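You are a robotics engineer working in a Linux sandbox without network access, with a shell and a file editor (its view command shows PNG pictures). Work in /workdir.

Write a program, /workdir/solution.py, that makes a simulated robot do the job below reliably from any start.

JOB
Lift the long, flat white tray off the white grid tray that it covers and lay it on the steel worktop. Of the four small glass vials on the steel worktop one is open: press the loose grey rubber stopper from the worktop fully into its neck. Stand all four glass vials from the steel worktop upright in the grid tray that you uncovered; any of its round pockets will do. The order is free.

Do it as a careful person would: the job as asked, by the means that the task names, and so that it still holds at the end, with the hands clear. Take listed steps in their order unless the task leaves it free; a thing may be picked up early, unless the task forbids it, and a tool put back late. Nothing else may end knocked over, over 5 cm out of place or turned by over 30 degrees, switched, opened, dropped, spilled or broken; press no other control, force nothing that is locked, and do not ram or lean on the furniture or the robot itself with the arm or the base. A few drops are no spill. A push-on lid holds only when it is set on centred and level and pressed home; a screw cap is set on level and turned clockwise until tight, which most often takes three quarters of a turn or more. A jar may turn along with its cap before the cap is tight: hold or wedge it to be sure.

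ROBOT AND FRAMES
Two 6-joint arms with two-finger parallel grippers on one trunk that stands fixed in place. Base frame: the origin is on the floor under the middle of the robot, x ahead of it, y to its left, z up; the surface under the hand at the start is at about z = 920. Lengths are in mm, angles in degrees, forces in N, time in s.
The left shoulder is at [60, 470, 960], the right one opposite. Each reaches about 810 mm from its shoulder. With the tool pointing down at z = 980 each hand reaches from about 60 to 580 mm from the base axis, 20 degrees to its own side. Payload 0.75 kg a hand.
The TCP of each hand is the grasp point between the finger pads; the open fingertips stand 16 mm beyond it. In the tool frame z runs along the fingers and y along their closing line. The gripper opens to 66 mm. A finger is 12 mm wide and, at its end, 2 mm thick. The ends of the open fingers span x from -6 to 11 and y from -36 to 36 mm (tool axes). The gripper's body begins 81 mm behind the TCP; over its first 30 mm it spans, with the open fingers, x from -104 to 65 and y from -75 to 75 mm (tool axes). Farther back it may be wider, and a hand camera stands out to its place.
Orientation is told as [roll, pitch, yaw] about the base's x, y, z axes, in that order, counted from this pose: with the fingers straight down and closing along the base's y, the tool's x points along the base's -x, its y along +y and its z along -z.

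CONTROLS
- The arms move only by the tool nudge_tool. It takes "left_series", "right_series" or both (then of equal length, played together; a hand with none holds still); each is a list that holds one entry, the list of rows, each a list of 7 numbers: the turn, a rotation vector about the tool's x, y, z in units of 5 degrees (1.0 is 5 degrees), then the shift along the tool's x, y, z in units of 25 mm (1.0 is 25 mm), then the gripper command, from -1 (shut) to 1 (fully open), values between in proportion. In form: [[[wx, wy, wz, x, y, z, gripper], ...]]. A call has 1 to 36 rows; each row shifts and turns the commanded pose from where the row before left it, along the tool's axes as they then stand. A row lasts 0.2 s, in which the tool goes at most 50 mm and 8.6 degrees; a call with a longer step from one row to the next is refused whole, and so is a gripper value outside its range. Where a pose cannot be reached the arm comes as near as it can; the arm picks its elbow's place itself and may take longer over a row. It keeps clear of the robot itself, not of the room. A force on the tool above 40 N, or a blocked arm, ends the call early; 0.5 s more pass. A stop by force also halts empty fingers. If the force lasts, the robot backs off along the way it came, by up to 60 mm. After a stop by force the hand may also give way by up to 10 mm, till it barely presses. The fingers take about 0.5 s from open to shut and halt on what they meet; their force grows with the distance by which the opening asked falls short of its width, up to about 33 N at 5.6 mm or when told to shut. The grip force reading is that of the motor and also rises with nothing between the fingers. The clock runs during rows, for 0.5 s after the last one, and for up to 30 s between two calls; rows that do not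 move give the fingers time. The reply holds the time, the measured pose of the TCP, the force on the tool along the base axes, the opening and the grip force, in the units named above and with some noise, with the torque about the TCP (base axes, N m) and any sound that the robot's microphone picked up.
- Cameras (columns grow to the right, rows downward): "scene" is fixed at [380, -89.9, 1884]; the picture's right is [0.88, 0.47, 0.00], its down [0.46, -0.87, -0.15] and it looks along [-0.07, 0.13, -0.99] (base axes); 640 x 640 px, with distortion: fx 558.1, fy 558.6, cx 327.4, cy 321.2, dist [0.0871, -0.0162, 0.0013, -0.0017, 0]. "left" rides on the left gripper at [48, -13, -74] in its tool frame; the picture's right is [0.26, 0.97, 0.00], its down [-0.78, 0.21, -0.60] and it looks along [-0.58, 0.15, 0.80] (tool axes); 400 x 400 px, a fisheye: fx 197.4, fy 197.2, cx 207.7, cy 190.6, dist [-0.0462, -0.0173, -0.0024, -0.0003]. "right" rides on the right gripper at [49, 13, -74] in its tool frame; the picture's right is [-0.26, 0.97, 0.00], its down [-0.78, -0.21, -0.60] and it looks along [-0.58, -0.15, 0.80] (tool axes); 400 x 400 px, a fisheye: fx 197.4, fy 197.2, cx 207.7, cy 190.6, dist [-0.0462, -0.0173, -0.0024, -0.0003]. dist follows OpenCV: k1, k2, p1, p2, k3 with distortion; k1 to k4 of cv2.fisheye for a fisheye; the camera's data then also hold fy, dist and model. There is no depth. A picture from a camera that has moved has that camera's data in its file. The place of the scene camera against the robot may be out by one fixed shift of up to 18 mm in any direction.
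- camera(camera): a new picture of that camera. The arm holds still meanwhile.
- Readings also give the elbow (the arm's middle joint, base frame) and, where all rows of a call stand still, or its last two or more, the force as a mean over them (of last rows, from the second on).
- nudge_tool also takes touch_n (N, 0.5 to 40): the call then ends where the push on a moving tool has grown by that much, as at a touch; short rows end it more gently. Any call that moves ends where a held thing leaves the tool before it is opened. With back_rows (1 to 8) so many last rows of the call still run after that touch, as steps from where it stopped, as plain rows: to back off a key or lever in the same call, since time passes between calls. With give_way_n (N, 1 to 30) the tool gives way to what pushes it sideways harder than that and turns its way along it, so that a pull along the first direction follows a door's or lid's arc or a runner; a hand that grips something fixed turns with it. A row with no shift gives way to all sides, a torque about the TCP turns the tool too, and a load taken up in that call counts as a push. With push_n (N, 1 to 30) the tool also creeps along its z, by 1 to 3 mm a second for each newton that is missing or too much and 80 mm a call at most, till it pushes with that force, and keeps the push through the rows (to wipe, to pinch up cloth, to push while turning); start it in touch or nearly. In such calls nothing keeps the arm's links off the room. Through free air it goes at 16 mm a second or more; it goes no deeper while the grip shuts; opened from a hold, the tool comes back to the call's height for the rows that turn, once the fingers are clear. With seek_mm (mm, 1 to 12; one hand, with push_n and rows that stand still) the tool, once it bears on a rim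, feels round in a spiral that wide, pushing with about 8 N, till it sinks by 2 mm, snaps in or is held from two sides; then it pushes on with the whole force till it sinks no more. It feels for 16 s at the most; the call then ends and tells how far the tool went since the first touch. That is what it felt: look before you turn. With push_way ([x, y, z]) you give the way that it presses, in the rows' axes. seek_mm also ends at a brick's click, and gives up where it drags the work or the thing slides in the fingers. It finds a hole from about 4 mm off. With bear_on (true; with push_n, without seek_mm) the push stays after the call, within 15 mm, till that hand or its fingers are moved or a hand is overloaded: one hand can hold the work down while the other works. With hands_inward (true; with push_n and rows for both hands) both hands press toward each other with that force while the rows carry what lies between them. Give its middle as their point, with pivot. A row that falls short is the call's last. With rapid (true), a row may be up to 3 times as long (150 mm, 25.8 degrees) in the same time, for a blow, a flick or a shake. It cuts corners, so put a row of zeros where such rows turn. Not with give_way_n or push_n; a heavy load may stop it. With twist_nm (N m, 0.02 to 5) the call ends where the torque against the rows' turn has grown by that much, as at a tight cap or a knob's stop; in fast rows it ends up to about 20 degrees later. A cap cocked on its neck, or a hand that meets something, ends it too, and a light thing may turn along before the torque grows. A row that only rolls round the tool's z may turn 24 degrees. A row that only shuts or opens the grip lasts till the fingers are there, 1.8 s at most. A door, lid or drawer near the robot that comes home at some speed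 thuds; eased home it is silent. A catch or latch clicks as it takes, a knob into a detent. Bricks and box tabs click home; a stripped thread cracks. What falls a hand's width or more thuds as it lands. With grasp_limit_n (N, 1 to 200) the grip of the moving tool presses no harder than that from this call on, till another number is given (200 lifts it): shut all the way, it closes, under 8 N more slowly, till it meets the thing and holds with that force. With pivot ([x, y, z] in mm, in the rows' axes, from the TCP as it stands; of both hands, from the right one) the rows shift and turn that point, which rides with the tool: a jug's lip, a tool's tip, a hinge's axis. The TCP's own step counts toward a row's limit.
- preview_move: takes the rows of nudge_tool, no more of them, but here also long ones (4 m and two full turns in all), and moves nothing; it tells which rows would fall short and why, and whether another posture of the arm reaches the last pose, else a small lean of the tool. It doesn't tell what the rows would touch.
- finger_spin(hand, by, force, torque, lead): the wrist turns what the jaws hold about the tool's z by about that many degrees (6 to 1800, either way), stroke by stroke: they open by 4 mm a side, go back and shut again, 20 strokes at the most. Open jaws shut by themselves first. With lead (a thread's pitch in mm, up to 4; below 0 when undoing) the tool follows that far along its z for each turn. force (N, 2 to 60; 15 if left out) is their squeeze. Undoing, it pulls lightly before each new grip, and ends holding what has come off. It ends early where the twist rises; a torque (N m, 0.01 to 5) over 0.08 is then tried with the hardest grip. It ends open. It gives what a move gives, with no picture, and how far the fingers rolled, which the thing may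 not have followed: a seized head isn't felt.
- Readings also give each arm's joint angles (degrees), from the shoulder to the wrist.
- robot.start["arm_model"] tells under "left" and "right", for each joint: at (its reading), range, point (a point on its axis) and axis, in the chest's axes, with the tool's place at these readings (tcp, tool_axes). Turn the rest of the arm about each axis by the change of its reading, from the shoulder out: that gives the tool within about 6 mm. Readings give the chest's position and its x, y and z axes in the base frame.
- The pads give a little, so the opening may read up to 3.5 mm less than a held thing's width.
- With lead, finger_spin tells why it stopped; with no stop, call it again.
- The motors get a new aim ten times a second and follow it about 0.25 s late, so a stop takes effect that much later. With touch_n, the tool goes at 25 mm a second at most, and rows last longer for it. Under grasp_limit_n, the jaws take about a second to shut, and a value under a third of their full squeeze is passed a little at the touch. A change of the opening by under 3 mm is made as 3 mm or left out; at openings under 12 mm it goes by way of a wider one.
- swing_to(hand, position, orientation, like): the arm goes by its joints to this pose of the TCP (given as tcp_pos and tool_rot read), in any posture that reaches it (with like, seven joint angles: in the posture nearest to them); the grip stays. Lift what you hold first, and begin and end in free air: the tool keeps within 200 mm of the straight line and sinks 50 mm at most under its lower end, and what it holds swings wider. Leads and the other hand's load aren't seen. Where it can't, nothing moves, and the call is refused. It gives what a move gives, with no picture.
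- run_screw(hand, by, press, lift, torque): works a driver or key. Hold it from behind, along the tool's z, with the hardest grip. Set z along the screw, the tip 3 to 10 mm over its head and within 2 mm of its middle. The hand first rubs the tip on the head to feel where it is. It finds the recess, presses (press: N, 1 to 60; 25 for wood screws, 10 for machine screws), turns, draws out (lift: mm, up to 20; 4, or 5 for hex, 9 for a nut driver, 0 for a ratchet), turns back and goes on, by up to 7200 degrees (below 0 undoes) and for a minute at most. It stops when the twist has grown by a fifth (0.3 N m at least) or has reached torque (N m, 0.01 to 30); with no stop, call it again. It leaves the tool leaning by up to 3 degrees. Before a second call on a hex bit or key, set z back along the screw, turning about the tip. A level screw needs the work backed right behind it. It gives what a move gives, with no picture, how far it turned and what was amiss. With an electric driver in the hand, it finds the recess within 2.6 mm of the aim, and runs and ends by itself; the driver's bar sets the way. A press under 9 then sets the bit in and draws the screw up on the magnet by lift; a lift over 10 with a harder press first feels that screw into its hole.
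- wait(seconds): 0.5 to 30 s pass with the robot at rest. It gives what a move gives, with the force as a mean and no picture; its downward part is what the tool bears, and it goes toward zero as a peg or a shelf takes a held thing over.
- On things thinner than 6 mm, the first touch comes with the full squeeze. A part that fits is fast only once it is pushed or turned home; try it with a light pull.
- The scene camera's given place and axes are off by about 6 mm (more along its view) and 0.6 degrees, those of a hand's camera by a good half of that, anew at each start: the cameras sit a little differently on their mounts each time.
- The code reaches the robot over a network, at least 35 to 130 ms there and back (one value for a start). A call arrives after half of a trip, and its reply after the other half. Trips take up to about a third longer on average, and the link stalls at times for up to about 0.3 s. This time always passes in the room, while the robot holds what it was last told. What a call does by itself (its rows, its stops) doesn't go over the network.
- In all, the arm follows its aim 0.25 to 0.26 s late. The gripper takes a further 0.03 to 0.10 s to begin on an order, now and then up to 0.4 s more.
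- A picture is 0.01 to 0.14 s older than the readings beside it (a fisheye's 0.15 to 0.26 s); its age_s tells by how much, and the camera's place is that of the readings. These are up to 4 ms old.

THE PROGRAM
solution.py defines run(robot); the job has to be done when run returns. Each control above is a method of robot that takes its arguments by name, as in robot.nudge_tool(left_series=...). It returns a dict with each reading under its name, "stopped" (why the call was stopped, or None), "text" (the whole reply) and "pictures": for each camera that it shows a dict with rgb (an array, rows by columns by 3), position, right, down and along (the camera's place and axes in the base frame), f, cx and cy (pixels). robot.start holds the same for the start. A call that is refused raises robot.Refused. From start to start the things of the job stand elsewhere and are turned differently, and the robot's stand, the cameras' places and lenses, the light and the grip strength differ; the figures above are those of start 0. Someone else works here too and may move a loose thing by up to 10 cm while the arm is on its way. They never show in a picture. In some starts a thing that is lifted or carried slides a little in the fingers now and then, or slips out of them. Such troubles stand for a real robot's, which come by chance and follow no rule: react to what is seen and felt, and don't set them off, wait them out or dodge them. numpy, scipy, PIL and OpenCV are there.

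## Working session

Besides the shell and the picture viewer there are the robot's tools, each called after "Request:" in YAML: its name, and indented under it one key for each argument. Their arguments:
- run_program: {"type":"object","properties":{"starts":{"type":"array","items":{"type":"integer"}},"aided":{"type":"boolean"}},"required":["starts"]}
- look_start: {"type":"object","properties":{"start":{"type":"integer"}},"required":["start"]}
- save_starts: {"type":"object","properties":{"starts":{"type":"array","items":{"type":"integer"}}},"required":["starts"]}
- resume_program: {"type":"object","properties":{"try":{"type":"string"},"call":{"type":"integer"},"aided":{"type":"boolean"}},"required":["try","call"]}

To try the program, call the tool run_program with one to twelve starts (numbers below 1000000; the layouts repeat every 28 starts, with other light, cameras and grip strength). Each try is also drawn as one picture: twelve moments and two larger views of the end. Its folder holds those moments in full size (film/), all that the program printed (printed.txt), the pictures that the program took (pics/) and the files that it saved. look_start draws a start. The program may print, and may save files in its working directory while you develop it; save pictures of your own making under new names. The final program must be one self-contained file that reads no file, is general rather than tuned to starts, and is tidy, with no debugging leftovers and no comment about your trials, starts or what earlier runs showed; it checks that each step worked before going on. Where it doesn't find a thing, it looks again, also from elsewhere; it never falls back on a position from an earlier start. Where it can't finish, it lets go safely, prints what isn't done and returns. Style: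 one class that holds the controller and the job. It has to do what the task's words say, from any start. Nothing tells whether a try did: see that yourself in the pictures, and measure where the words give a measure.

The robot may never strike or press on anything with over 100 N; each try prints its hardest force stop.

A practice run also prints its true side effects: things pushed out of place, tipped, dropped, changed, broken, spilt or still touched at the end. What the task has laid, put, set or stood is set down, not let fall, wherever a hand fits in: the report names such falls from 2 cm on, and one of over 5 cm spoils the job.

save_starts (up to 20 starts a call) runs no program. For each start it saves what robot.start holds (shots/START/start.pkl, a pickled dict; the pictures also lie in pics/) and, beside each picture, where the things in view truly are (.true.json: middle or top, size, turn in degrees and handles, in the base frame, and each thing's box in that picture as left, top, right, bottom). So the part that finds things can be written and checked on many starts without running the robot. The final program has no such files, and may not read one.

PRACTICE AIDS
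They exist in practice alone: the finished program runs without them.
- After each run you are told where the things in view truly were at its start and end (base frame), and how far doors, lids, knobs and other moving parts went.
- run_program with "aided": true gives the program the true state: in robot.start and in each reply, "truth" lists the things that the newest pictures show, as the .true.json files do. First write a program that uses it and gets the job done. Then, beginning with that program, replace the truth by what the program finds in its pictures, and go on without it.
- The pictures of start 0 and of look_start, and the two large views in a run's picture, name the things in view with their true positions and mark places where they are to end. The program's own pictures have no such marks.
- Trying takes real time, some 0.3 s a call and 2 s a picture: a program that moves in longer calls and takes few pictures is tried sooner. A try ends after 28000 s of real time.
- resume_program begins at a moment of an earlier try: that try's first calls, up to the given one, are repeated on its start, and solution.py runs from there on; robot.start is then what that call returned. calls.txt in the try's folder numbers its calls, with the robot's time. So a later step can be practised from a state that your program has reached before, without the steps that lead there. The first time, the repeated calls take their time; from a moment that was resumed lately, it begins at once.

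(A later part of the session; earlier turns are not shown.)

```bash
cd /workdir; cat src/20_eyes.py src/30_things.py
```

```text
    # ---------------------------------------------------------------- pictures

    def look(self, arm=None):
        """A new picture from this arm's camera, or from above, with the camera's true pose."""
        name = arm.hand if arm else "scene"
        if arm:
            self.reading = self.robot.wait(seconds=0.5)
        picture = self.robot.camera(camera=name)["pictures"][name]
        gray = picture["rgb"].astype(np.float32).mean(axis=2)
        view = SimpleNamespace(picture=picture, arm=arm, pose=self.camera_pose(picture),
                               gray=cv2.GaussianBlur(gray, (0, 0), 0.6), clear=np.ones_like(gray))
        if arm:
            view.angles, view.opening = self.read_angles(arm), self.width(arm)
            view.tool = self.forward(arm, view.angles + arm.offsets)[0]
            view.pose = view.tool @ arm.mount
            view.clear = self.clear_part(view)
        else:
            view.pose = self.scene_correction @ view.pose
        slope = cv2.Sobel(view.gray, -1, 1, 0, scale=0.125) + 1j * cv2.Sobel(view.gray, -1, 0, 1, scale=0.125)
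        faint = np.maximum(2.5, cv2.GaussianBlur(view.gray, (0, 0), 8) / 40)
        grain = slope ** 2 / (np.abs(slope) ** 2 + faint ** 2) * view.clear
        view.grain = np.dstack([grain.real, grain.imag]).astype(np.float32)
        view.edges = np.abs(grain).astype(np.float32)
        burnt = cv2.erode(view.gray, np.ones((3, 3))) > 245
        view.legible, view.white = view.clear * ~burnt, np.percentile(view.gray, 98) * (1 + 2 * burnt.mean())
        return view

    def project(self, view, points, pose=None):
        """The pixels of these points as complex numbers, column + 1j * row."""
        pose = view.pose if pose is None else pose
        local = (points - pose[:3, 3]) @ pose[:3, :3]
        across, depth = local[..., 0] + 1j * local[..., 1], local[..., 2]
        lens = view.picture
        k = lens["dist"]
        if lens["model"] == "fisheye":
            radius = np.abs(across) + 1e-9
            angle = np.minimum(np.arctan2(radius, depth), 1.5)
            flat = across / radius * angle * np.polyval([*k[3::-1], 1], angle ** 2)
        else:
            flat = across / depth
            square, skew = np.abs(flat) ** 2, k[3] + 1j * k[2]
            flat = flat * np.polyval([k[4], k[1], k[0], 1], square) + 2 * skew * square + np.conj(skew) * flat ** 2
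        return lens["f"] * flat.real + lens["cx"] + 1j * (lens["fy"] * flat.imag + lens["cy"])

    @staticmethod
    def sample(image, pixels):
        """The image's values at these pixels, 0 outside it."""
        count = pixels.size
        table = np.resize(pixels.astype(np.complex64), (count // 1024 + 1, 1024))
        values = cv2.remap(image, table.view(np.float32).reshape(-1, 1024, 2), None, cv2.INTER_LINEAR)
        return values.reshape(table.size, -1)[:count].reshape(pixels.shape + image.shape[2:])

    def clear_part(self, view):
        """1 where a hand's picture shows the room, 0 on the fingers and outside the lens."""
        clear = np.zeros_like(view.gray)
        cv2.circle(clear, (round(view.picture["cx"]), round(view.picture["cy"])), 192, 1, -1)
        for side in (-1, 1):
            for near, far in zip(FINGER[:-1], FINGER[1:]):
                corners = self.finger_corners(np.array([near, far]), view.opening, side)
                pixels = self.project(view, corners.reshape(-1, 3), view.arm.mount)
                hull = cv2.convexHull(np.round(np.c_[pixels.real, pixels.imag]).astype(np.int32))
                cv2.fillConvexPoly(clear, hull, 0)
        return cv2.erode(clear, np.ones((3, 3)))

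    @staticmethod
    def finger_corners(sections, opening, side):
        """The corners, in the tool frame, of these cross-sections of one finger."""
        corners = np.stack([sections[:, [x, y, 0]] for x in (1, 2) for y in (3, 4)], axis=1)
        return (corners + [0, opening / 2, 0]) * [1, side, 1]

    # ---------------------------------------------------------------- outlines

    @staticmethod
    def arc(radius, height, count, first=0, last=360):
        """Short strokes (count x 2 ends x 3) along a level circle, counter-clockwise."""
        angles = np.radians(first + (last - first) * (np.arange(count) + 0.5) / count)[:, None] + [-0.02, 0.02]
        return np.stack([radius * np.cos(angles), radius * np.sin(angles), np.full_like(angles, height)], axis=-1)

    @staticmethod
    def line(start, end, count):
        """Short strokes (count x 2 ends x 3) along a straight line."""
        shares = ((np.arange(count) + 0.5) / count)[:, None, None] + np.array([[-0.005], [0.005]])
        return np.asarray(start, float) + shares * np.subtract(end, start)

    def likeness(self, view, strokes):
        """How well edges in the picture run along each of these strokes, from -1 to 1."""
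        ends = self.project(view, strokes)
        way = ends[..., 1] - ends[..., 0]
        way = (way / (np.abs(way) + 1e-9)) ** 2
        grain = self.sample(view.grain, ends.mean(axis=-1))
        return -grain[..., 0] * way.real - grain[..., 1] * way.imag

    def snap(self, view, ends, reach, mask):
        """The edge next to each projected stroke that is brighter on the stroke's right."""
        way = ends[:, 1] - ends[:, 0]
        middles, normals = ends.mean(axis=1), 1j * way / np.abs(way)
        steps = np.arange(-reach - 1, reach + 1.01, 0.25)
        pixels = middles[:, None] + steps * normals[:, None]
        profile = self.sample(view.gray, pixels)
        rise = profile[:, 4:] - profile[:, :-4]
        best = rise[:, 2:-2].argmax(axis=1) + 2
        before, peak, after = (rise[np.arange(len(rise)), best + step] for step in (-2, 0, 2))
        offset = steps[best + 2] + np.clip(0.25 * (before - after) / (before - 2 * peak + after - 1e-6), -0.5, 0.5)
        found = (peak > 6) & (peak >= before) & (peak >= after) & (self.sample(mask, pixels).min(axis=1) > 0.5)
        return middles + offset * normals, normals, found

    def fit_edges(self, view, ends_at, spread, reaches, mask=None):
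        """Fit the numbers, expected within `spread` of 0, from which `ends_at` projects an outline.

        Gives the numbers and which strokes then lie on an edge.
        """
        spread = np.r_[spread, 0.4]
        scaled = np.zeros(len(spread))
        for reach in reaches:
            edges, normals, found = self.snap(view, ends_at((scaled * spread)[:-1]), reach,
                                              view.clear if mask is None else mask)

            def misses(trial):
                *numbers, blur = trial * spread
                return ((ends_at(np.array(numbers)).mean(axis=1) - edges) / normals).real + blur

            for _ in range(3):
                miss = misses(scaled)
                slopes = np.stack([misses(scaled + step) - miss for step in 1e-3 * np.eye(len(spread))], axis=1) * 1e3
                weights = found / (1 + (miss / (reach / 3)) ** 2) / 0.3
                scaled -= np.linalg.solve(slopes.T * weights @ slopes + np.eye(len(spread)),
                                          slopes.T @ (weights * miss) + scaled)
        return (scaled * spread)[:-1], found & (np.abs(misses(scaled)) < 0.7)

    def nudged(self, pose, change, about):
        """`pose` turned about a point by change[3:] (radians) and shifted by change[:3]."""
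        turn = self.turn(change[3:])
        return self.pose(about + turn @ (pose[:3, 3] - about) + change[:3], turn @ pose[:3, :3])

    # ---------------------------------------------------------------- the grid and calibration

    def spot_grid(self, view, near, span, tilts, yaws):
        """Search the picture for the pattern of pockets; gives the grid's pose as it appears."""
        pitch, best = 2.5, (0.0, None)
        xs, ys = (np.arange(-half - 125, half + 125, pitch) for half in span)
        plane = np.stack(np.meshgrid(xs, ys, [0.0], indexing="ij"), axis=-1)[:, :, 0]
        within = (np.abs(plane[..., :2]) <= span).all(axis=-1)
        reachable = self.apply(near, plane)[..., 0] < WORK_CENTRE[0] + WORK_HALF[0]
        radii = np.hypot(*np.mgrid[-8:9, -8:9]) * pitch
        wall, rim = np.float32((radii > 8) & (radii < 13)), np.uint8(np.abs(radii - 16.3) < 1.3)
        for tilt in [(0, 0, 0, a, b, 0) for a in np.radians(tilts) for b in np.radians(tilts)]:
            frame = self.nudged(near, np.array(tilt), near[:3, 3])
            pixels = self.project(view, self.apply(frame, plane))
            top = np.log(self.sample(view.gray, pixels) + 10)
            around = cv2.erode(cv2.dilate(top, np.ones((3, 3))), rim)
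            pocket = np.clip(around - cv2.filter2D(top, -1, wall / wall.sum()), 0, 0.07)
            pocket *= reachable & (self.sample(view.clear, pixels) > 0.5)
            for yaw in np.radians(yaws):
                pattern = np.zeros((101, 101), np.float32)
                cells = np.round(POCKETS @ self.turn(yaw * UP).T / pitch).astype(int) + 50
                pattern[cells[:, 0], cells[:, 1]] = 1
                score = cv2.filter2D(cv2.GaussianBlur(pocket, (0, 0), 1), -1, pattern) * within
                cell = np.unravel_index(score.argmax(), score.shape)
                if score[cell] > best[0]:
                    best = score[cell], frame @ self.pose(plane[cell], self.turn(yaw * UP))
        return best[1]

    def fit_grid(self, view, guess, reaches=(6, 4, 3, 2, 1.5), least=7):
        """The grid's pose as it appears in this picture, from the rims of its pockets, or None."""
        if guess is None:
            return None
        rims = (POCKETS[:, None, None] + self.arc(POCKET_RADIUS, 0, 20)).reshape(-1, 2, 3)
        change, on_edge = self.fit_edges(
            view, lambda c: self.project(view, self.apply(self.nudged(guess, c, guess[:3, 3]), rims)),
            [5, 5, 5] + [0.05 if view.arm else 0.01] * 3, reaches)
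        view.pockets = on_edge.reshape(len(POCKETS), -1).mean(axis=1)
        return self.nudged(guess, change, guess[:3, 3]) if (view.pockets > 0.5).sum() >= least else None

    def finger_edges(self, opening):
        """Strokes along the fingers' outlines as a hand camera sees them, bright side right."""
        corners = np.array([[-18, 4.6, -30], [-2.8, 0.5, 12], [0.3, 0.07, 16.7], [5.6, 0.07, 16.7],
                            [8.9, 3.7, 14], [13, 12.1, -6]]) + [0, opening / 2, 0]
        strokes = np.vstack([self.line(*corners[i:i + 2], count) for i, count in ((0, 15), (2, 4), (4, 11))])
        return np.vstack([strokes[:, ::-1], strokes * [1, -1, 1]])

    def calibrate_mount(self, arm, views):
        """Find where the camera sits on the hand, from its fingers at several openings."""
        strokes = [self.finger_edges(view.opening) for view in views]
        shifts = np.stack(np.meshgrid(*[np.arange(-14, 14.1, 1.0)] * 3), axis=-1).reshape(-1, 3)
        score = -0.002 * (shifts ** 2).sum(axis=1)
        for view, edges in zip(views, strokes):
            ends = self.project(view, edges[::2] - shifts[:, None, None], arm.camera)
            side = 2j * np.exp(1j * np.angle(ends[..., 1] - ends[..., 0]))
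            bright, dark = (self.sample(view.gray, ends[..., 0] + sign * side) for sign in (1, -1))
            score += np.clip((bright - dark) / 60, -0.5, 1).sum(axis=1)
        start = self.shifted(arm.camera, shifts[score.argmax()])
        changes = []
        for view, edges in zip(views, strokes):
            change, on_edge = self.fit_edges(
                view, lambda c: self.project(view, edges, self.nudged(start, c, FINGERTIPS)),
                [2, 2, 2, 0.003, 0.003, 0.003], (3, 2, 1.5), mask=np.ones_like(view.gray))
            if min(on_edge[:30].sum(), on_edge[30:].sum()) >= 15:
                changes.append(change)
        if changes:
            arm.mount = arm.mount_by_fingers = self.nudged(start, np.median(changes, axis=0), FINGERTIPS)
        return bool(changes)

    def calibrate(self):
        """Fit the grid's pose, the joints' offsets and the cameras' mounts to all sightings."""
        arms = list(self.arms.values())
        spread = np.r_[np.radians([0.8, 0.5, 0.5, 3, 3, 3]), 0.3, 0.3, 0.3, np.radians([0.35] * 3)]

        def misses(numbers):
            self.grid = self.pose([*numbers[:2], GRID_TOP + numbers[2]], self.turn(numbers[3] * UP))
            result = [[numbers[2] / 1.5], numbers[4:]]
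            for arm, errors in zip(arms, numbers[4:].reshape(2, 12) * spread):
                arm.offsets, arm.mount = errors[:6], self.nudged(arm.mount_by_fingers, errors[6:], FINGERTIPS)
                for angles, camera in arm.sightings:
                    tool = self.forward(arm, angles + arm.offsets)[0]
                    error = np.linalg.inv(tool) @ self.grid @ camera @ np.linalg.inv(arm.mount)
                    result += [(self.apply(error, [0, 0, 80]) - [0, 0, 80]) / 0.5,
                               self.turn_vector(error[:3, :3]) / np.radians(0.25)]
            return np.concatenate(result)

        guess = np.r_[self.grid[:2, 3], 0, self.turn_vector(self.grid[:3, :3])[2], np.zeros(24)]
        best = optimize.least_squares(misses, guess, loss="soft_l1", f_scale=2, ftol=1e-4,
                                      x_scale=[1, 1, 1, 0.003] + [1] * 24)
        return misses(best.x)[25:]

    # ---------------------------------------------------------------- vials and the stopper

    def shape(self, kind):
        """The outline of a round thing whose foot is the origin and whose x points at the camera."""
        def sides(bottom, count):
            return [self.line([0, y, bottom], [0, y, 31], count) for y in (-12.2, 12.2)]

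        def near(radius, height, count):
            return [self.arc(radius, height, count, -90, 90)]

        def far(radius, height, count, span=90):
            return [self.arc(radius, height, count, 180 - span, 180 + span)]

        if kind == NECK:
            return np.vstack(sides(22, 4) + near(8, 45, 10) + far(6.5, 38, 8, 60) + far(10, 48, 6, 60))
        parts = [] if kind == STOPPER else sides(2, 6) + near(12.1, 1, 13)
        if kind == OPEN:
            return np.vstack(parts + near(10, 44, 8) + far(10, 47.5, 8) + far(6.3, 48, 4))
        top = HEIGHT[kind]
        return np.vstack(parts + near(9.4, top - 2.4, 12) + far(9.25, top - 0.5, 12) + far(4.25, top, 3, 70))

    @staticmethod
    def facing(view, strokes, feet, axes=UP):
        """These strokes set on each foot and axis, and turned towards the camera."""
        across = np.cross(axes, view.pose[:3, 3] - feet)
        across /= np.linalg.norm(across, axis=-1, keepdims=True)
        frames = np.stack(np.broadcast_arrays(np.cross(across, axes), across, axes), axis=-2)
        points = strokes.reshape(-1, 3) @ frames + feet[..., None, :]
        return points.reshape(points.shape[:-2] + strokes.shape)

    def rate(self, view, kind, feet, axes=UP):
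        """How well a thing of this kind on each foot agrees with the picture; seen end on, it shows no sides."""
        strokes, sight = self.shape(kind), feet - view.pose[:3, 3]
        slant = np.linalg.norm(np.cross(axes, sight), axis=-1) / np.linalg.norm(sight, axis=-1)
        weights = np.where(strokes[:, 0, 2] == strokes[:, 1, 2], 1, np.minimum(1, (slant[..., None] / 0.15) ** 2))
        return np.average(self.likeness(view, self.facing(view, strokes, feet, axes)), axis=-1, weights=weights)

    @staticmethod
    def lattice(centre, span, pitch):
        """Level points at this pitch within `span` (x and y) of the centre."""
        xs, ys = (np.arange(-(half // pitch), half // pitch + 1) * pitch for half in np.broadcast_to(span, 2))
        return centre + np.stack(np.meshgrid(xs, ys, [0.0], indexing="ij"), axis=-1)[:, :, 0]

    def outside(self, pose, half, points):
        """How far these points lie outside a rectangle, seen from above."""
        return (np.abs(self.apply(np.linalg.inv(pose), points)[..., :2]) - half).max(axis=-1)

    def measure(self, views, kind, foot, span):
        """The foot within `span` of `foot` that fits these pictures best, and how well the last one fits.

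        Several pictures also tell its height.
        """
        expected, rise = foot, 2.4 * (len(views) > 1)
        for reach, pitch in ((span, 0.6), (0.6, 0.2)):
            heights = np.arange(-rise, rise + 0.01, pitch)[:, None, None] * UP
            feet = (self.lattice(foot, reach + 0.01, pitch).reshape(-1, 3) + heights).reshape(-1, 3)
            scores = [self.rate(view, kind, feet) for view in views]
            best = np.argmax(np.mean(scores, axis=0) - (feet - expected) ** 2 @ [0.0015, 0.0015, 0.02])
            foot, rise = feet[best], rise / 4
        return foot, scores[-1][best]

    def shades(self, view, image, foot, *arc):
        """The image's values along an arc round the axis of a thing that stands on this foot."""
        return self.sample(image, self.project(view, self.facing(view, self.arc(*arc), foot).mean(axis=1)))

    def doubt(self, view, kind, foot):
        """How much the shades of a thing, against those around it, speak against its kind."""
        top = HEIGHT[kind]
        around = np.median(self.shades(view, view.gray, foot, 30, top / 2, 24)) + 1
        light = np.sqrt(around * view.white)
        doubts = [self.shades(view, view.edges, foot, 30, top / 2, 24).mean() - 0.36]
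        if kind == OPEN:
            doubts.append(1.5 * (0.67 - np.median(self.shades(view, view.gray, foot, 8, top, 12)) / light))
        else:
            doubts.append(1.5 * (np.percentile(self.shades(view, view.gray, foot, 6, top, 12), 90) / light - 0.53))
        if kind == STOPPER:
            doubts.append(0.7 - np.percentile(self.shades(view, view.gray, foot, 13, top - 1, 16), 20) / around)
        else:
            doubts.append(self.shades(view, view.gray, foot, 11, 2, 8, -80, 80).mean() / light - 0.68)
        return 2 * np.clip(doubts, 0, None).sum()

    def candidates(self, view, centre, span):
        """What may be a vial or a stopper on the worktop within `span` of the centre, best first."""
        pitch, found = 1.2 if view.arm else 2.0, []
        feet = self.lattice(np.r_[centre[:2], self.worktop], span, pitch)
        free = (self.outside(self.grid, GRID_HALF, feet) > 6) & (self.outside(self.tray, TRAY_HALF, feet) > 6)
        free &= self.sample(cv2.blur(view.edges, (15, 15)), self.project(view, feet)) > (0 if view.arm else 0.14)
        batches = np.array_split(feet[free], free.sum() // 2000 + 1)
        for kind in KINDS:
            scores = np.zeros(free.shape)
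            scores[free] = np.concatenate([self.rate(view, kind, batch) for batch in batches])
            for foot in feet[(scores == ndimage.maximum_filter(scores, 7)) & (scores > 0.35)]:
                foot, score = self.measure([view], kind, foot, pitch)
                score -= self.doubt(view, kind, foot)
                score -= 0.15 * sum(old.kind == kind and np.linalg.norm(foot - old.foot) < 6 for old in self.mistaken)
                if score > 0.42:
                    found.append(SimpleNamespace(kind=kind, foot=foot, score=score, pocket=None))
        return sorted(found, key=lambda thing: -thing.score)

    def find_things(self, view, centre, span):
        """Add to the known things those candidates that together make up the missing ones best."""
        def apart(one, other):
            pixels = [self.project(view, thing.foot + np.outer([0, 0.5, 1], HEIGHT[thing.kind] * UP))
                      for thing in (one, other)]
            size = np.abs(np.diff(self.project(view, one.foot + np.outer([0, 1], [18, 0, 0]))))
            return (np.linalg.norm(one.foot - other.foot) > 20
                    and np.abs(pixels[0][:, None] - pixels[1]).min() > size * (not view.arm))

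        sets = [[]]
        for new in self.candidates(view, centre, span)[:14]:
            sets += [chosen + [new] for chosen in sets if all(apart(new, old) for old in self.things + chosen)
                     and sum(old.kind == new.kind for old in chosen) < self.missing(new.kind)]
        self.things += max(sets, key=lambda chosen: sum(new.score - 0.2 - 0.15 * (new.kind == STOPPER) for new in chosen))

    def missing(self, kind):
        """How many things of this kind there are besides the known ones."""
        known = sum(thing.kind == kind for thing in self.things)
        return (AT_END if self.stoppered else AT_START)[kind] - known

    # ---------------------------------------------------------------- the white tray

    def tray_outline(self):
        strokes = []
        for inset, z, count in ((0, TRAY_HEIGHT, 8), (TRAY_RIM, TRAY_HEIGHT, 4), (TRAY_WALL, 11, 4)):
            x, y = TRAY_HALF - inset
            for sign in (-1, 1):
                strokes += [self.line([sign * x, 10 - y, z], [sign * x, y - 10, z], 2 * count),
                            self.line([8 - x, sign * y, z], [x - 8, sign * y, z], count)]
        return np.vstack(strokes)

    def settled(self, tray):
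        """The tray at this place and turn as it rests: on the grid, on the worktop, or from one to the other."""
        yaw = np.arctan2(tray[1, 0], tray[0, 0])
        level, length = self.pose([*tray[:2, 3], self.worktop], self.turn(yaw * UP)), TRAY_HALF[1]
        bottom = self.lattice(np.zeros(3), TRAY_HALF - 3, 2)
        borne = bottom[self.outside(self.grid, GRID_HALF, self.apply(level, bottom)) < 0, 1]
        if not len(borne):
            return level
        if borne.min() <= 0 <= borne.max():
            return self.shifted(level, GRID_HEIGHT * UP)
        edge = borne[np.abs(borne).argmin()]
        slope = GRID_HEIGHT / (abs(edge) + length)
        return level @ self.pose(slope * length * UP, self.turn([np.sign(edge) * slope, 0, 0]))

    def find_tray(self, view, near, span, turns):
        """The best pose of the tray's foot within `span` and `turns` degrees of `near`, and its fit."""
        outline = self.tray_outline()
        for reach, pitch, turn, step in ((span, 2.5, turns, 1.5), (10, 2, 1.0, 1.0), (2.5, 0.8, 1.0, 0.5)):
            near = self.settled(near)
            feet, best = self.lattice(near[:3, 3], reach, pitch).reshape(-1, 3), (-1.0, near)
            for yaw in np.radians(np.arange(-turn, turn + 0.01, step)):
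                axes = self.turn(yaw * UP) @ near[:3, :3]
                scores = self.likeness(view, feet[:, None, None] + outline @ axes.T).mean(axis=-1)
                if scores.max() > best[0]:
                    best = scores.max(), self.pose(feet[scores.argmax()], axes)
            near = best[1]
        shown = self.sample(view.legible, self.project(view, self.apply(near, outline))).mean()
        return self.settled(near), best[0] / max(shown, 0.15)
```

```bash
cd /workdir; cat src/40_plan.py
```

```text
    # ---------------------------------------------------------------- planning

    def hand_points(self, opening):
        """Points all over the fingers, the camera and the front of the gripper's body."""
        depths = np.linspace(FINGER[0, 0], FINGER[-1, 0], 10)
        sections = np.transpose([np.interp(-depths, -FINGER[:, 0], column) for column in FINGER.T])
        fingers = [self.finger_corners(sections, opening, side).reshape(-1, 3) for side in (-1, 1)]
        body = [[x, y, -81] for x in np.linspace(-104, 65, 7) for y in np.linspace(-75, 75, 7)]
        return np.vstack([*fingers, body, [[x, y, -71] for x in (38, 65) for y in (-26, 0, 26)]])

    def clearance(self, points, but=None):
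        """The least distance of these points from all but one thing; height above a flat top counts double."""
        z = points[..., 2]
        gaps = [2 * (z - self.worktop), np.maximum(self.outside(self.grid, GRID_HALF, points), 2 * (z - self.grid[2, 3]))]
        if self.tray is not None and but is not self.tray:
            gaps.append(np.maximum(self.outside(self.tray, TRAY_HALF, points), z - self.tray[2, 3] - TRAY_HEIGHT))
        for thing in self.things:
            if thing is not but:
                beside = np.linalg.norm(points[..., :2] - thing.foot[:2], axis=-1) - VIAL_RADIUS
                gaps.append(np.maximum(beside, z - thing.foot[2] - HEIGHT[thing.kind]))
        return np.min(gaps, axis=(0, -1))

    @staticmethod
    def leading_tip(lean):
        """The point between the fingertips that a thing is best taken at: lower the more they lean."""
        return FINGERTIPS + [0.07 * lean, 0, 0]

    def postures(self, arm, point, lean, points, but):
        """Ways to bring the fingertips to a point, best first: (cost, pose) each."""
        found = []
        for swing in np.arange(-90, 91, 15) * (1.0 if lean <= 10 else 0.6):
            pose = self.tool_pose(point, self.bearing(arm, point) + swing, lean, self.leading_tip(lean))
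            stretch = np.linalg.norm(self.apply(pose, WRIST_CENTRE) - arm.points[SHOULDER])
            if stretch < ARM_LENGTH:
                room = self.clearance(self.apply(pose, points), but)
                if room > 2.5:
                    cost = 0.1 * abs(swing) + 0.5 * max(0, stretch - 570) + 0.3 * max(0, 14 - room) ** 2
                    found.append((cost, pose))
        return sorted(found, key=lambda entry: entry[0])

    def pocket_floor(self, pocket, grid=None):
        return self.apply(self.grid if grid is None else grid, POCKETS[pocket] - POCKET_DEPTH * UP)

    def carry_height(self, thing, start, end):
        """The least height at which a vial's foot passes clear of everything on a straight way."""
        way = np.linspace(start, end, 30)
        for height in self.grid[2, 3] + np.array([12, 33]):
            way[:, 2] = height
            others = [other for other in self.things if other is not thing
                      and other.foot[2] + HEIGHT[other.kind] > height - 8]
            if all(np.linalg.norm(way[:, :2] - other.foot[:2], axis=1).min() > 44 for other in others):
                return height
        return self.grid[2, 3] + 45

    def plan_stowing(self, vial):
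        """The arm, the grasp and the pocket that suit this vial best."""
        taken = self.pocket_floor(self.used_pockets)
        points, plans = self.hand_points(AROUND[vial.kind]), []
        for arm in self.arms.values():
            for lean in range(0, 56, 5):
                grasps = self.postures(arm, vial.foot + GRIP[vial.kind] * UP, lean, points, vial)
                if not grasps or (plans and lean > min(plan.cost for plan in plans)):
                    continue
                for pocket in range(len(POCKETS)):
                    floor = self.pocket_floor(pocket)
                    nearest = min([np.linalg.norm((floor - foot)[:2]) for foot in taken], default=np.inf)
                    places = self.postures(arm, floor + GRIP[vial.kind] * UP, lean, points, vial) if nearest > 20 else []
                    if places:
                        height = self.carry_height(vial, vial.foot, floor)
                        cost = (lean + grasps[0][0] + places[0][0] + 0.3 * max(0, 60 - nearest)
                                + 0.5 * (height - self.grid[2, 3] - 12) + 0.02 * np.linalg.norm(floor - vial.foot))
                        plans.append(SimpleNamespace(cost=cost, arm=arm, grasp=grasps[0][1], place=places[0][1],
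                                                     pocket=pocket, height=height))
        return self.cheapest(plans)

    def plan_stoppering(self, stopper, vial):
        """The arm and the poses that suit taking the stopper to the vial's mouth best."""
        points, plans = self.hand_points(AROUND[STOPPER]), []
        for arm in self.arms.values():
            for lean in range(0, 56, 5):
                grasps = self.postures(arm, stopper.foot + GRIP[STOPPER] * UP, lean, points, stopper)
                places = self.postures(arm, vial.foot + VIAL_HEIGHT * UP, lean, points, vial)
                if grasps and places:
                    plans.append(SimpleNamespace(cost=lean + grasps[0][0] + places[0][0], arm=arm,
                                                 grasp=grasps[0][1], place=places[0][1]))
        return self.cheapest(plans)

    def plan_visit(self, thing, point):
        """The arm and the pose that suit bringing the empty fingertips to a point on a thing best."""
        points = self.hand_points(AROUND[thing.kind])
        return self.cheapest([SimpleNamespace(cost=lean + cost, arm=arm, lean=lean, grasp=pose, place=pose)
                              for arm in self.arms.values() for lean in range(0, 56, 5)
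                              for cost, pose in self.postures(arm, point, lean, points, thing)])

    def cheapest(self, plans):
        """The best of these plans whose poses are all in reach, or None."""
        for plan in sorted(plans, key=lambda plan: plan.cost):
            poses = plan.grasp, plan.place, *getattr(plan, "way", ())
            if all(self.solve(plan.arm, pose) is not None for pose in poses):
                return plan
        return None

    def tray_pinches(self):
        """Poses, in the tray's frame, that pinch the middle of a long wall with the inner finger upright."""
        for side in (-1, 1):
            point = np.array([side * (TRAY_HALF[0] - TRAY_WALL / 2 - 2), 0, GRIP[TRAY]])
            for heading in (-90, 90):
                for lean in range(0, 41, 10):
                    pinch = self.tool_pose(point, heading, lean, FINGERTIPS)
                    yield lean, self.nudged(pinch, np.array([0, 0, 0, 0, side * FINGER_TAPER, 0]), point)

    def rate_spot(self, view, spot):
        """The cost of laying the tray at this spot, and the height for its way there."""
        points = self.apply(spot, self.lattice(np.zeros(3), TRAY_HALF + 25, 3))
        footprint = self.project(view, points)
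        clutter = ((self.sample(view.edges, footprint) > 0.85) & (self.outside(self.tray, TRAY_HALF, points) > 20)).mean()
        unseen = 1 - self.sample(view.clear, footprint).mean()
        way = [self.between(self.tray, spot, share) for share in np.linspace(0, 1, 15)]
        room, passes = np.inf, True
        for thing in self.things:
            gaps = [self.outside(pose, TRAY_HALF, thing.foot) for pose in way]
            room = min(room, gaps[-1])
            passes &= thing.kind == STOPPER or min(gaps) > min(25, gaps[0] - 1)
        cost = (3000 * clutter + 100 * unseen + 0.02 * np.linalg.norm((spot - self.tray)[:2, 3])
                + 0.5 * max(0, 110 - room) + 60 * (not passes))
        return cost if room > 35 else np.inf, self.grid[2, 3] + (15 if passes else 40)

    def plan_uncovering(self, view):
        """The arm, the pinch on the tray, a bare part of the worktop for it, and the way there."""
        plans, points = [], self.hand_points(AROUND[TRAY])
        points = points[points[:, 2] < 0]
        pinches = [(0.5 * lean + max(0, 10 - self.clearance(self.apply(self.tray @ pinch, points), self.tray)) ** 2, pinch)
                   for lean, pinch in self.tray_pinches()]
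        for along in np.r_[-460:-319:20, 320:461:20]:
            for across in (-70, -35, 0, 35):
                spot = self.grid @ self.pose([across, along, -GRID_HEIGHT], np.eye(3))
                cost, height = self.rate_spot(view, spot)
                level = self.turn(np.arctan2(self.tray[1, 0], self.tray[0, 0]) * UP)
                way = self.pose([*self.tray[:2, 3], height], level), self.pose([*spot[:2, 3], height], spot[:3, :3])
                plans += [SimpleNamespace(cost=cost + more, arm=arm, spot=spot, grasp=self.tray @ pinch,
                                          place=spot @ pinch, way=[pose @ pinch for pose in way])
                          for arm in self.arms.values() for more, pinch in pinches if cost < np.inf]
        return self.cheapest(plans)
```

```bash
cd /workdir; cat src/50_job.py
```

```text
    # ---------------------------------------------------------------- getting ready

    def locate_grid(self):
        """Find the grid from above. As long as it stands where it stood, that corrects the camera."""
        view, reaches = self.look(), (3, 2, 1.5, 1.5)
        seen = self.fit_grid(view, self.grid, reaches)
        if seen is None:
            middle = self.pose([*WORK_CENTRE, GRID_TOP], np.eye(3))
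            seen = self.fit_grid(view, self.spot_grid(view, middle, WORK_HALF, [0], GRID_YAWS), reaches)
        if seen is None:
            seen = self.fit_grid(view, self.spot_grid(view, self.search_grid(), (35, 35), [0], (-3, 0, 3)), reaches, 3)
        if seen is None:
            raise Setback("the grid tray does not show from above")
        level = self.levelled(view, seen)
        if self.grid is None:
            self.grid = level
        elif (np.array(self.gap(self.grid, level)) > (3, 1)).any():
            print("GRID MOVED", np.array(self.gap(self.grid, level)))  # dbg
            self.move_grid(level)
        correction = self.grid @ np.linalg.inv(seen)
        self.scene_correction, view.pose = correction @ self.scene_correction, correction @ view.pose
        return view

    def levelled(self, view, seen):
        """The grid's pose as it appears, set level and at its known height along the line of sight."""
        sight, height = seen[:3, 3] - view.pose[:3, 3], GRID_TOP if self.grid is None else self.grid[2, 3]
        return self.pose(seen[:3, 3] + sight / sight[2] * (height - seen[2, 3]),
                         self.turn(self.turn_vector(seen[:3, :3])[2] * UP))

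    def search_grid(self):
        """The grid's rough pose, found with the hands' cameras."""
        for view, spot in self.overviews():
            near = self.pose(spot + GRID_HEIGHT * UP, np.eye(3))
            seen = self.fit_grid(view, self.spot_grid(view, near, (130, 130), (-3, 0, 3), GRID_YAWS))
            if seen is not None:
                return self.levelled(view, seen)
        raise Setback("the grid tray was not found")

    def move_grid(self, pose):
        """Take note that the grid has been shifted, with the vials in it."""
        for arm in self.arms.values():
            arm.sightings = [(angles, np.linalg.inv(pose) @ self.grid @ camera) for angles, camera in arm.sightings]
        self.grid = pose
        for vial in self.stowed():
            vial.foot = self.pocket_floor(vial.pocket)

    def calibrate_camera(self, arm):
        """Look at the fingers against the bright worktop, at a few openings."""
        towards = self.grid[:3, 3] - arm.points[SHOULDER]
        spot = arm.points[SHOULDER] + towards * min(0.7, 460 / np.linalg.norm(towards))
        spot[2] = TRAVEL_HEIGHT + 30
        self.travel(arm, self.solve(arm, self.tool_pose(spot, self.bearing(arm, spot), 0, FINGERTIPS)))
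        views = []
        for opening in (66, 50, 36):
            self.grip(arm, opening)
            views.append(self.look(arm))
        if not self.calibrate_mount(arm, views):
            raise Setback(f"the {arm.hand} camera did not find its fingers")

    def calibrate_arm(self, arm):
        """Look at the grid from several sides, and fit the arm and its camera to what is seen."""
        if arm.mount_by_fingers is arm.camera:
            self.calibrate_camera(arm)
        for swing, lean, distance in VIEWPOINTS:
            if self.peer(arm, self.grid[:3, 3], swing, lean, (15, 0, distance)):
                self.sight_grid(self.look(arm))
        if not self.calibrated(arm):
            raise Setback(f"the {arm.hand} camera did not find the grid tray")

    @staticmethod
    def calibrated(arm):
        return len(arm.sightings) >= 3

    def peer(self, arm, point, swing, lean, local):
        """Bring the open hand to where this point lies at its `local`; False if it can't reach."""
        for more in range(lean, 56, 5):
            angles = self.solve(arm, self.tool_pose(point, self.bearing(arm, point) + swing, more, local))
            if angles is not None:
                arm.opening = FULL_OPENING
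                self.travel(arm, angles)
                return True
        return False

    def sight_grid(self, view):
        """Fit the grid in a hand's picture and add that to the calibration; False if it isn't seen."""
        arm = view.arm
        span = 15 if self.calibrated(arm) else 30 if arm.sightings else 70
        seen = self.fit_grid(view, self.spot_grid(view, self.grid, (span, span), np.arange(-6, 7, 3), np.arange(-8, 9, 2)))
        if seen is not None:
            arm.sightings.append((view.angles, np.linalg.inv(seen) @ view.pose))
            before = self.grid
            self.calibrate()
            self.follow_grid(self.grid @ np.linalg.inv(before))
        return seen is not None

    def follow_grid(self, change):
        """Move what was measured against the grid along with a better estimate of its pose."""
        self.scene_correction = change @ self.scene_correction
        self.tray = None if self.tray is None else change @ self.tray
        for thing in self.things:
            thing.foot = self.apply(change, thing.foot)

    def survey(self):
        """With the hands drawn back, see from above how the job stands and where everything is."""
        self.park()
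        view = self.locate_grid()
        self.locate_tray(view)
        if not self.covered():
            self.check_pockets(view)
        self.things = self.stowed()
        self.find_things(view, WORK_CENTRE, WORK_HALF)
        print("survey", *[f"{t.kind[:9]} {t.foot[0]:.0f},{t.foot[1]:.0f} {t.score:.2f};" for t in self.things if t.pocket is None])  # dbg
        return view

    def locate_tray(self, view):
        """Find the tray from above, or else with the hands' cameras, unless it lies beyond the picture's edge."""
        if self.tray is None or self.sample(view.clear, self.project(view, self.apply(self.tray, self.tray_outline()))).mean() > 0.25:
            for view, _ in chain([(view, None)], self.overviews()):
                tray = self.spot_tray(view, 0.45)
                if tray is not None:
                    self.tray = tray
                    return
            raise Setback("the white tray was not found")

    def spot_tray(self, view, least):
        """The tray's pose in this picture, sought ever farther from where it was, or None."""
        near, fits = self.grid if self.tray is None else self.tray, []
        for span, turns, enough in ((20, 3, 0.6), (120, 15, least), (200, 45, least)):
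            fits.append(self.find_tray(view, near, span, turns))
            tray, score = max(fits, key=lambda fit: fit[1])
            print("tray", span, fits[-1][0][:3, 3], round(fits[-1][1], 2))  # dbg
            if score > enough:
                return tray
        return None

    def covered(self):
        return self.tray is None or self.tray[2, 3] > self.worktop + 5

    def check_pockets(self, view):
        """Forget the vials that don't show in their pockets, and a stopper that doesn't show on its vial."""
        floors = self.pocket_floor(np.arange(len(POCKETS)))
        disc = np.vstack([self.arc(radius, 40, 2 * radius) for radius in (3, 6, 8, 10, 12)]).mean(axis=1)
        shades = np.log((self.sample(view.gray, self.project(view, floors[:, None] + disc)) + 1) / view.white)
        if self.empty_pockets is None:
            self.empty_pockets = shades
        change = np.percentile(np.abs(shades - self.empty_pockets), 75, axis=1)
        print("filled", np.array([change[v.pocket] for v in self.stowed()]), np.sort(change)[-1 - len(self.stowed())].round(2))  # dbg
        for vial in self.stowed():
            if change[vial.pocket] < 0.08:
                print("LOST", vial.kind)  # dbg
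                self.things = [thing for thing in self.things if thing is not vial]
        if self.stoppered:
            feet = self.lattice(self.stoppered.foot, 2, 1).reshape(-1, 3)
            top = min(np.percentile(self.shades(view, view.gray, foot, 6.5, HEIGHT[CLOSED], 16), 90) for foot in feet)
            print("capped", round(top / view.white, 2))  # dbg
            if top > 0.5 * view.white:
                self.stoppered.kind, self.stoppered, self.snapped = OPEN, None, False

    def overviews(self):
        """Pictures from the hands' cameras high above one spot of the worktop after the other, with the spot."""
        for along in (0, -200, 200, -380, 380):
            spot = np.r_[(WORK_CENTRE if self.grid is None else self.grid[:2, 3]) + [0, along], WORKTOP]
            arm = min(self.arms.values(), key=lambda arm: np.linalg.norm(spot - arm.points[SHOULDER]))
            if self.grid is not None and not self.calibrated(arm):
                self.calibrate_arm(arm)
            if self.peer(arm, spot, 0, 0, self.apply(arm.mount, [0, 0, 260])):
                view = self.look(arm)
                self.park()
                yield view, spot

    def search(self, kinds):
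        """Go over the worktop with the hands' cameras until a thing of these kinds is seen."""
        for view, spot in self.overviews():
            self.find_things(view, spot, (180, 130))
            if self.loose(kinds):
                return
        raise Setback(f"no loose {' or '.join(kinds)} was found")

    def loose(self, kinds):
        return [thing for thing in self.things if thing.pocket is None and thing.kind in kinds]

    def stowed(self):
        return [thing for thing in self.things if thing.pocket is not None]

    # ---------------------------------------------------------------- handling

    def hover(self, arm, pose, height):
        """Go to where lowering the fingertips by `height` gives this pose."""
        angles = self.solve(arm, pose)
        if angles is None:
            raise Setback("a pose is out of reach")
        goal = self.at_height(arm, angles, FINGERTIPS, self.apply(pose, FINGERTIPS)[2] + height)
        now, then = self.where(arm), self.forward(arm, goal)[0]
        if arm.load or np.linalg.norm((now - then)[:2, 3]) < 25:
            self.carry(arm, then, 22 if arm.load else 12)
        else:
            self.travel(arm, goal)

    def set_down(self, arm, local, target, tolerance=0.5):
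        self.line_up(arm, local, target, tolerance)
        return self.go_to_height(arm, local, target[2])

    def remeasure(self, arm, thing, views, span):
        """Take a thing's place from one more close look at it. In a glare, empty glass hardly shows."""
        views.append(self.look(arm))
        foot, score = self.measure(views, thing.kind, np.r_[thing.foot[:2], self.worktop], span)
        print("measured", thing.kind, foot - thing.foot, round(score, 2))  # dbg
        outline = self.project(views[-1], self.facing(views[-1], self.shape(thing.kind), foot))
        glare = (self.sample(views[-1].gray, outline) > 245).mean() * (thing.kind == OPEN)
        if score < 0.42 * (1 - glare):
            self.mistaken.append(thing)
            raise Setback(f"the {thing.kind} is not where it was")
        thing.foot = foot

    def take(self, arm, thing, grasp):
        """Grip a vial or the stopper; the fingers go by close looks at it."""
        arm.opening, planned, views = AROUND[thing.kind], thing.foot, []
        for above, span in ((45, 12), (14, 4)):
            self.hover(arm, self.shifted(grasp, thing.foot - planned), HEIGHT[thing.kind] - GRIP[thing.kind] + above)
            self.remeasure(arm, thing, views, span)
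        grasp = self.shifted(grasp, thing.foot - planned)
        if self.set_down(arm, FINGERTIPS, self.apply(grasp, FINGERTIPS)) > 3:
            raise Setback(f"the fingers did not get round the {thing.kind}")
        self.remeasure(arm, thing, views, 2.4)
        self.close_on(arm, thing.kind, thing.foot, grasp)
        arm.load.foot[1] = 0

    def close_on(self, arm, kind, foot, grasp):
        self.grip(arm, *np.linspace(AROUND[kind], SQUEEZE[kind], 6)[1:])
        into_hand = np.linalg.inv(self.where(arm))
        arm.load = SimpleNamespace(kind=kind, grasp=grasp, foot=self.apply(into_hand, foot), axis=into_hand[:3, 2])
        print("width", self.width(arm), arm.load.foot)  # dbg
        self.check_hold(arm)
        self.look(arm)  # dbg

    def holds(self, arm):
        return arm.load is not None and 1.8 < self.width(arm) - SQUEEZE[arm.load.kind] < 15

    def check_hold(self, arm):
        if not self.holds(arm):
            raise Setback(f"the {arm.load.kind} is not in the fingers")

    def ferry(self, arm, place, height):
        """Carry the load, with its foot at this height, to where lowering it gives the pose `place`."""
        self.go_to_height(arm, arm.load.foot, height, 2)
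        self.check_hold(arm)
        self.look(arm)  # dbg
        self.hover(arm, place, height - self.apply(place, arm.load.foot)[2])
        self.check_hold(arm)

    def insert(self, arm, mouth, depth):
        """Lower the load's foot into a hole. Where it lands on the rim, try nearer and farther."""
        ahead = self.where(arm)[:3, 0] * [-1, -1, 0]
        for shift in (0, -2.4, 2.4, -4.8, 4.8):
            self.go_to_height(arm, arm.load.foot, mouth[2] + 8, 2)
            self.check_hold(arm)
            self.line_up(arm, arm.load.foot, mouth + shift * ahead / np.linalg.norm(ahead))
            above = self.go_to_height(arm, arm.load.foot, mouth[2] - depth, wary=20)
            print("insert", shift, round(depth, 1), round(above, 1), self.apply(self.where(arm), arm.load.foot) - mouth)  # dbg
            self.look(arm)  # dbg
            self.check_hold(arm)
            if above < depth / 2:
                return
            arm.load.foot -= max(0, above - depth) * self.where(arm)[2, :3]
        raise Setback(f"the {arm.load.kind} did not go in")

    def ease_off(self, arm):
        """Lift the fingertips off what they bear on, so that they don't drag it along as they open."""
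        self.go_to_height(arm, FINGERTIPS, self.apply(self.where(arm), FINGERTIPS)[2] + 1, 0.4)

    def release(self, arm):
        """Open the fingers, gently at first, and draw them up."""
        if arm.load:
            if arm.load.kind == TRAY:
                self.tray = self.settled(self.where(arm) @ np.linalg.inv(arm.load.grasp) @ self.tray)
            self.grip(arm, *np.linspace(self.width(arm), AROUND[arm.load.kind], 4)[1:])
            arm.load = None
        if self.apply(self.where(arm), FINGERTIPS)[2] < TRAVEL_HEIGHT - 15:
            self.go_to_height(arm, FINGERTIPS, TRAVEL_HEIGHT - 15, 5)

    def let_go(self, arm):
        """After a setback: put back what the hand still holds, and get it clear."""
        if self.holds(arm):
            self.relax(arm)
            home = self.apply(arm.load.grasp, arm.load.foot)[2]
            self.ferry(arm, arm.load.grasp, max(home + 15, self.apply(self.where(arm), arm.load.foot)[2] + 15))
            self.go_to_height(arm, arm.load.foot, home, wary=25)
        self.release(arm)

    # ---------------------------------------------------------------- the steps

    def uncover_grid(self, view):
        plan = self.plan_uncovering(view)
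        if not plan:
            raise Setback("neither arm can take the white tray to a bare place")
        arm = plan.arm
        if not self.calibrated(arm):
            return self.calibrate_arm(arm)
        arm.opening = AROUND[TRAY]
        for height in (48, 26):
            self.hover(arm, plan.grasp, height)
        self.check_tray()
        if self.set_down(arm, FINGERTIPS, self.apply(plan.grasp, FINGERTIPS), 0.8) > 3.5:
            raise Setback("the fingers did not get round the white tray's wall")
        self.check_tray()
        self.close_on(arm, TRAY, self.tray[:3, 3], plan.grasp)
        miss = np.linalg.inv(plan.grasp) @ self.where(arm)
        for pose in (*plan.way, self.shifted(plan.place, 10 * UP)):
            self.carry(arm, pose @ miss)
            self.check_hold(arm)
            self.look(arm)  # dbg
        above = self.go_to_height(arm, arm.load.foot, self.worktop - 1)
        print("tray above", above, plan.spot[:3, 3], plan.cost)  # dbg
        self.look(arm)  # dbg
        self.release(arm)

    def check_tray(self):
        seen = self.spot_tray(self.look(), -1)
        change = np.linalg.inv(self.tray) @ seen
        if (np.abs(change[:2, 3]) > (3.5, 15)).any() or self.gap(seen, self.tray)[1] > 3:
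            raise Setback("the white tray is not where it was")

    def stow_next(self):
        """Stow the first vial for which there is a free way: the open one, then the nearest."""
        vials = self.loose((OPEN, CLOSED))
        vials.sort(key=lambda vial: (vial.kind != OPEN, np.linalg.norm(vial.foot - self.grid[:3, 3])))
        for vial in vials:
            plan = self.plan_stowing(vial)
            if plan:
                return self.stow(vial, plan) if self.calibrated(plan.arm) else self.calibrate_arm(plan.arm)
            self.mistaken.append(vial)
        raise Setback("neither arm has a free way to a vial")

    def stow(self, vial, plan):
        arm, floor = plan.arm, self.pocket_floor(plan.pocket)
        print("stow", vial.kind, vial.foot, arm.hand, plan.pocket, round(plan.cost))  # dbg
        self.take(arm, vial, plan.grasp)
        self.ferry(arm, self.shifted(plan.place, floor - self.apply(plan.place, arm.load.foot)), plan.height)
        floor = self.look_at_pocket(arm, plan.pocket)[1]
        self.insert(arm, floor + POCKET_DEPTH * UP, POCKET_DEPTH / 2)
        above = self.go_to_height(arm, arm.load.foot, floor[2])
        print("above floor", round(above, 1))  # dbg
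        vial.pocket, vial.foot = plan.pocket, self.pocket_floor(plan.pocket)
        self.used_pockets.append(plan.pocket)
        self.release(arm)

    def look_at_pocket(self, arm, pocket):
        """A hand's picture, and the middle of the pocket's floor by the pockets that it shows."""
        view = self.look(arm)
        seen = self.fit_grid(view, self.grid, least=4)
        floor = self.pocket_floor(pocket, seen)
        print("pocket", floor - self.pocket_floor(pocket), (view.pockets > .5).sum())  # dbg
        if seen is None or np.linalg.norm(floor - self.pocket_floor(pocket)) > 5:
            raise Setback("the grid tray is not where it was")
        return view, floor

    def insert_stopper(self):
        stopper, vial = self.loose([STOPPER])[0], next(vial for vial in self.stowed() if vial.kind == OPEN)
        plan = self.plan_stoppering(stopper, vial)
        if not plan:
            self.mistaken.append(stopper)
            raise Setback("neither arm has a free way to take the stopper to the vial")
        arm, lip = plan.arm, vial.foot + VIAL_HEIGHT * UP
        if not self.calibrated(arm):
            return self.calibrate_arm(arm)
        print("stopper", stopper.foot, arm.hand, round(plan.cost))  # dbg
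        self.take(arm, stopper, plan.grasp)
        self.ferry(arm, self.shifted(plan.place, lip - self.apply(plan.place, arm.load.foot)), lip[2] + 24)
        view, floor = self.look_at_pocket(arm, vial.pocket)
        foot, score = self.measure([view], NECK, floor, 2)
        print("vial", foot - floor, round(score, 2))  # dbg
        self.measure_load(view)
        self.insert(arm, foot + VIAL_HEIGHT * UP, (plan.place[:3, :3] @ (FINGERTIPS - arm.load.foot))[2])
        self.ease_off(arm)
        self.release(arm)
        vial.kind, self.stoppered, self.snapped = CLOSED, vial, False

    def measure_load(self, view):
        """Take from a picture how far ahead or back the load sits between the fingers."""
        load = view.arm.load
        feet = load.foot + np.outer(np.arange(-3, 3.1, 0.1), np.cross([0, 1, 0], load.axis))
        scores = self.rate(view, load.kind, self.apply(view.tool, feet), view.tool[:3, :3] @ load.axis)
        print("in hand", feet[scores.argmax()] - load.foot, scores.max().round(2))  # dbg
        if scores.max() > 0.35:
            load.foot = feet[scores.argmax()]

    def press_stopper(self):
        """Press with the shut fingertips until the stopper snaps home."""
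        vial, top = self.stoppered, (HEIGHT[CLOSED] + PROUD) * UP
        plan = self.plan_visit(vial, vial.foot + top)
        if not plan:
            raise Setback("neither arm has a free way to press the stopper")
        arm, tip = plan.arm, FINGERTIPS + [min(4.5, 0.45 * plan.lean), 0, 0]
        if not self.calibrated(arm):
            return self.calibrate_arm(arm)
        arm.opening = AROUND[STOPPER]
        self.hover(arm, self.shifted(plan.place, vial.foot + top - self.apply(plan.place, tip)), 16)
        view, floor = self.look_at_pocket(arm, vial.pocket)
        foot, score = self.measure([view], CLOSED, floor + PROUD * UP, 2.5)
        print("rests", foot - floor, round(score, 2))  # dbg
        self.grip(arm, 0)
        self.set_down(arm, tip, foot + (HEIGHT[CLOSED] + 1) * UP)
        outward = (foot - arm.points[SHOULDER]) * [1, 1, 0]
        way = self.forward(arm, arm.aim)[0][:3, :3].T @ (-UP - 0.12 * outward / np.linalg.norm(outward))
        for force in (22, 26, 30):
            if not self.snapped:
                self.send(arm, [arm.aim] * 6, push_n=force, push_way=way.tolist())
                print("press", force, self.snapped, self.apply(self.where(arm), tip) - foot)  # dbg
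        self.relax(arm)
        self.release(arm)
        if not self.snapped:
            raise Setback("the stopper did not snap home")

    def left_to_do(self):
        parts = {"the white tray is not laid on the worktop": self.covered(),
                 f"only {len(self.stowed())} of the four vials stand in the grid": len(self.stowed()) < 4,
                 "the stopper is not pressed home": not (self.stoppered and self.snapped)}
        return [text for text, left in parts.items() if left]

    def step(self, view):
        """Do the next thing that is left."""
        can_stopper = any(vial.kind == OPEN for vial in self.stowed())
        if self.covered():
            self.uncover_grid(view)
        elif self.stoppered and not self.snapped:
            self.press_stopper()
        elif self.loose((OPEN, CLOSED)):
            self.stow_next()
        elif can_stopper and self.loose([STOPPER]):
            self.insert_stopper()
        else:
            self.search([kind for kind in KINDS if self.missing(kind) > 0])
            self.step(view)

    def work(self):
        """Look and do the next step, over and over; after a setback, first put down what is held."""
        setbacks = 0
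        for arm in self.arms.values():
            self.relax(arm)
        for round_ in range(ROUNDS + 1):
            try:
                for arm in self.arms.values():
                    self.let_go(arm)
                view = self.survey()
                if not self.left_to_do() or setbacks >= SETBACKS or round_ == ROUNDS:
                    break
                self.step(view)
            except (Setback, self.robot.Refused) as setback:
                print("Setback:", setback)
                self.look()  # dbg
                setbacks += 1
                if setbacks > SETBACKS + 1:
                    break
        for text in self.left_to_do():
            print("Not done:", text)
```

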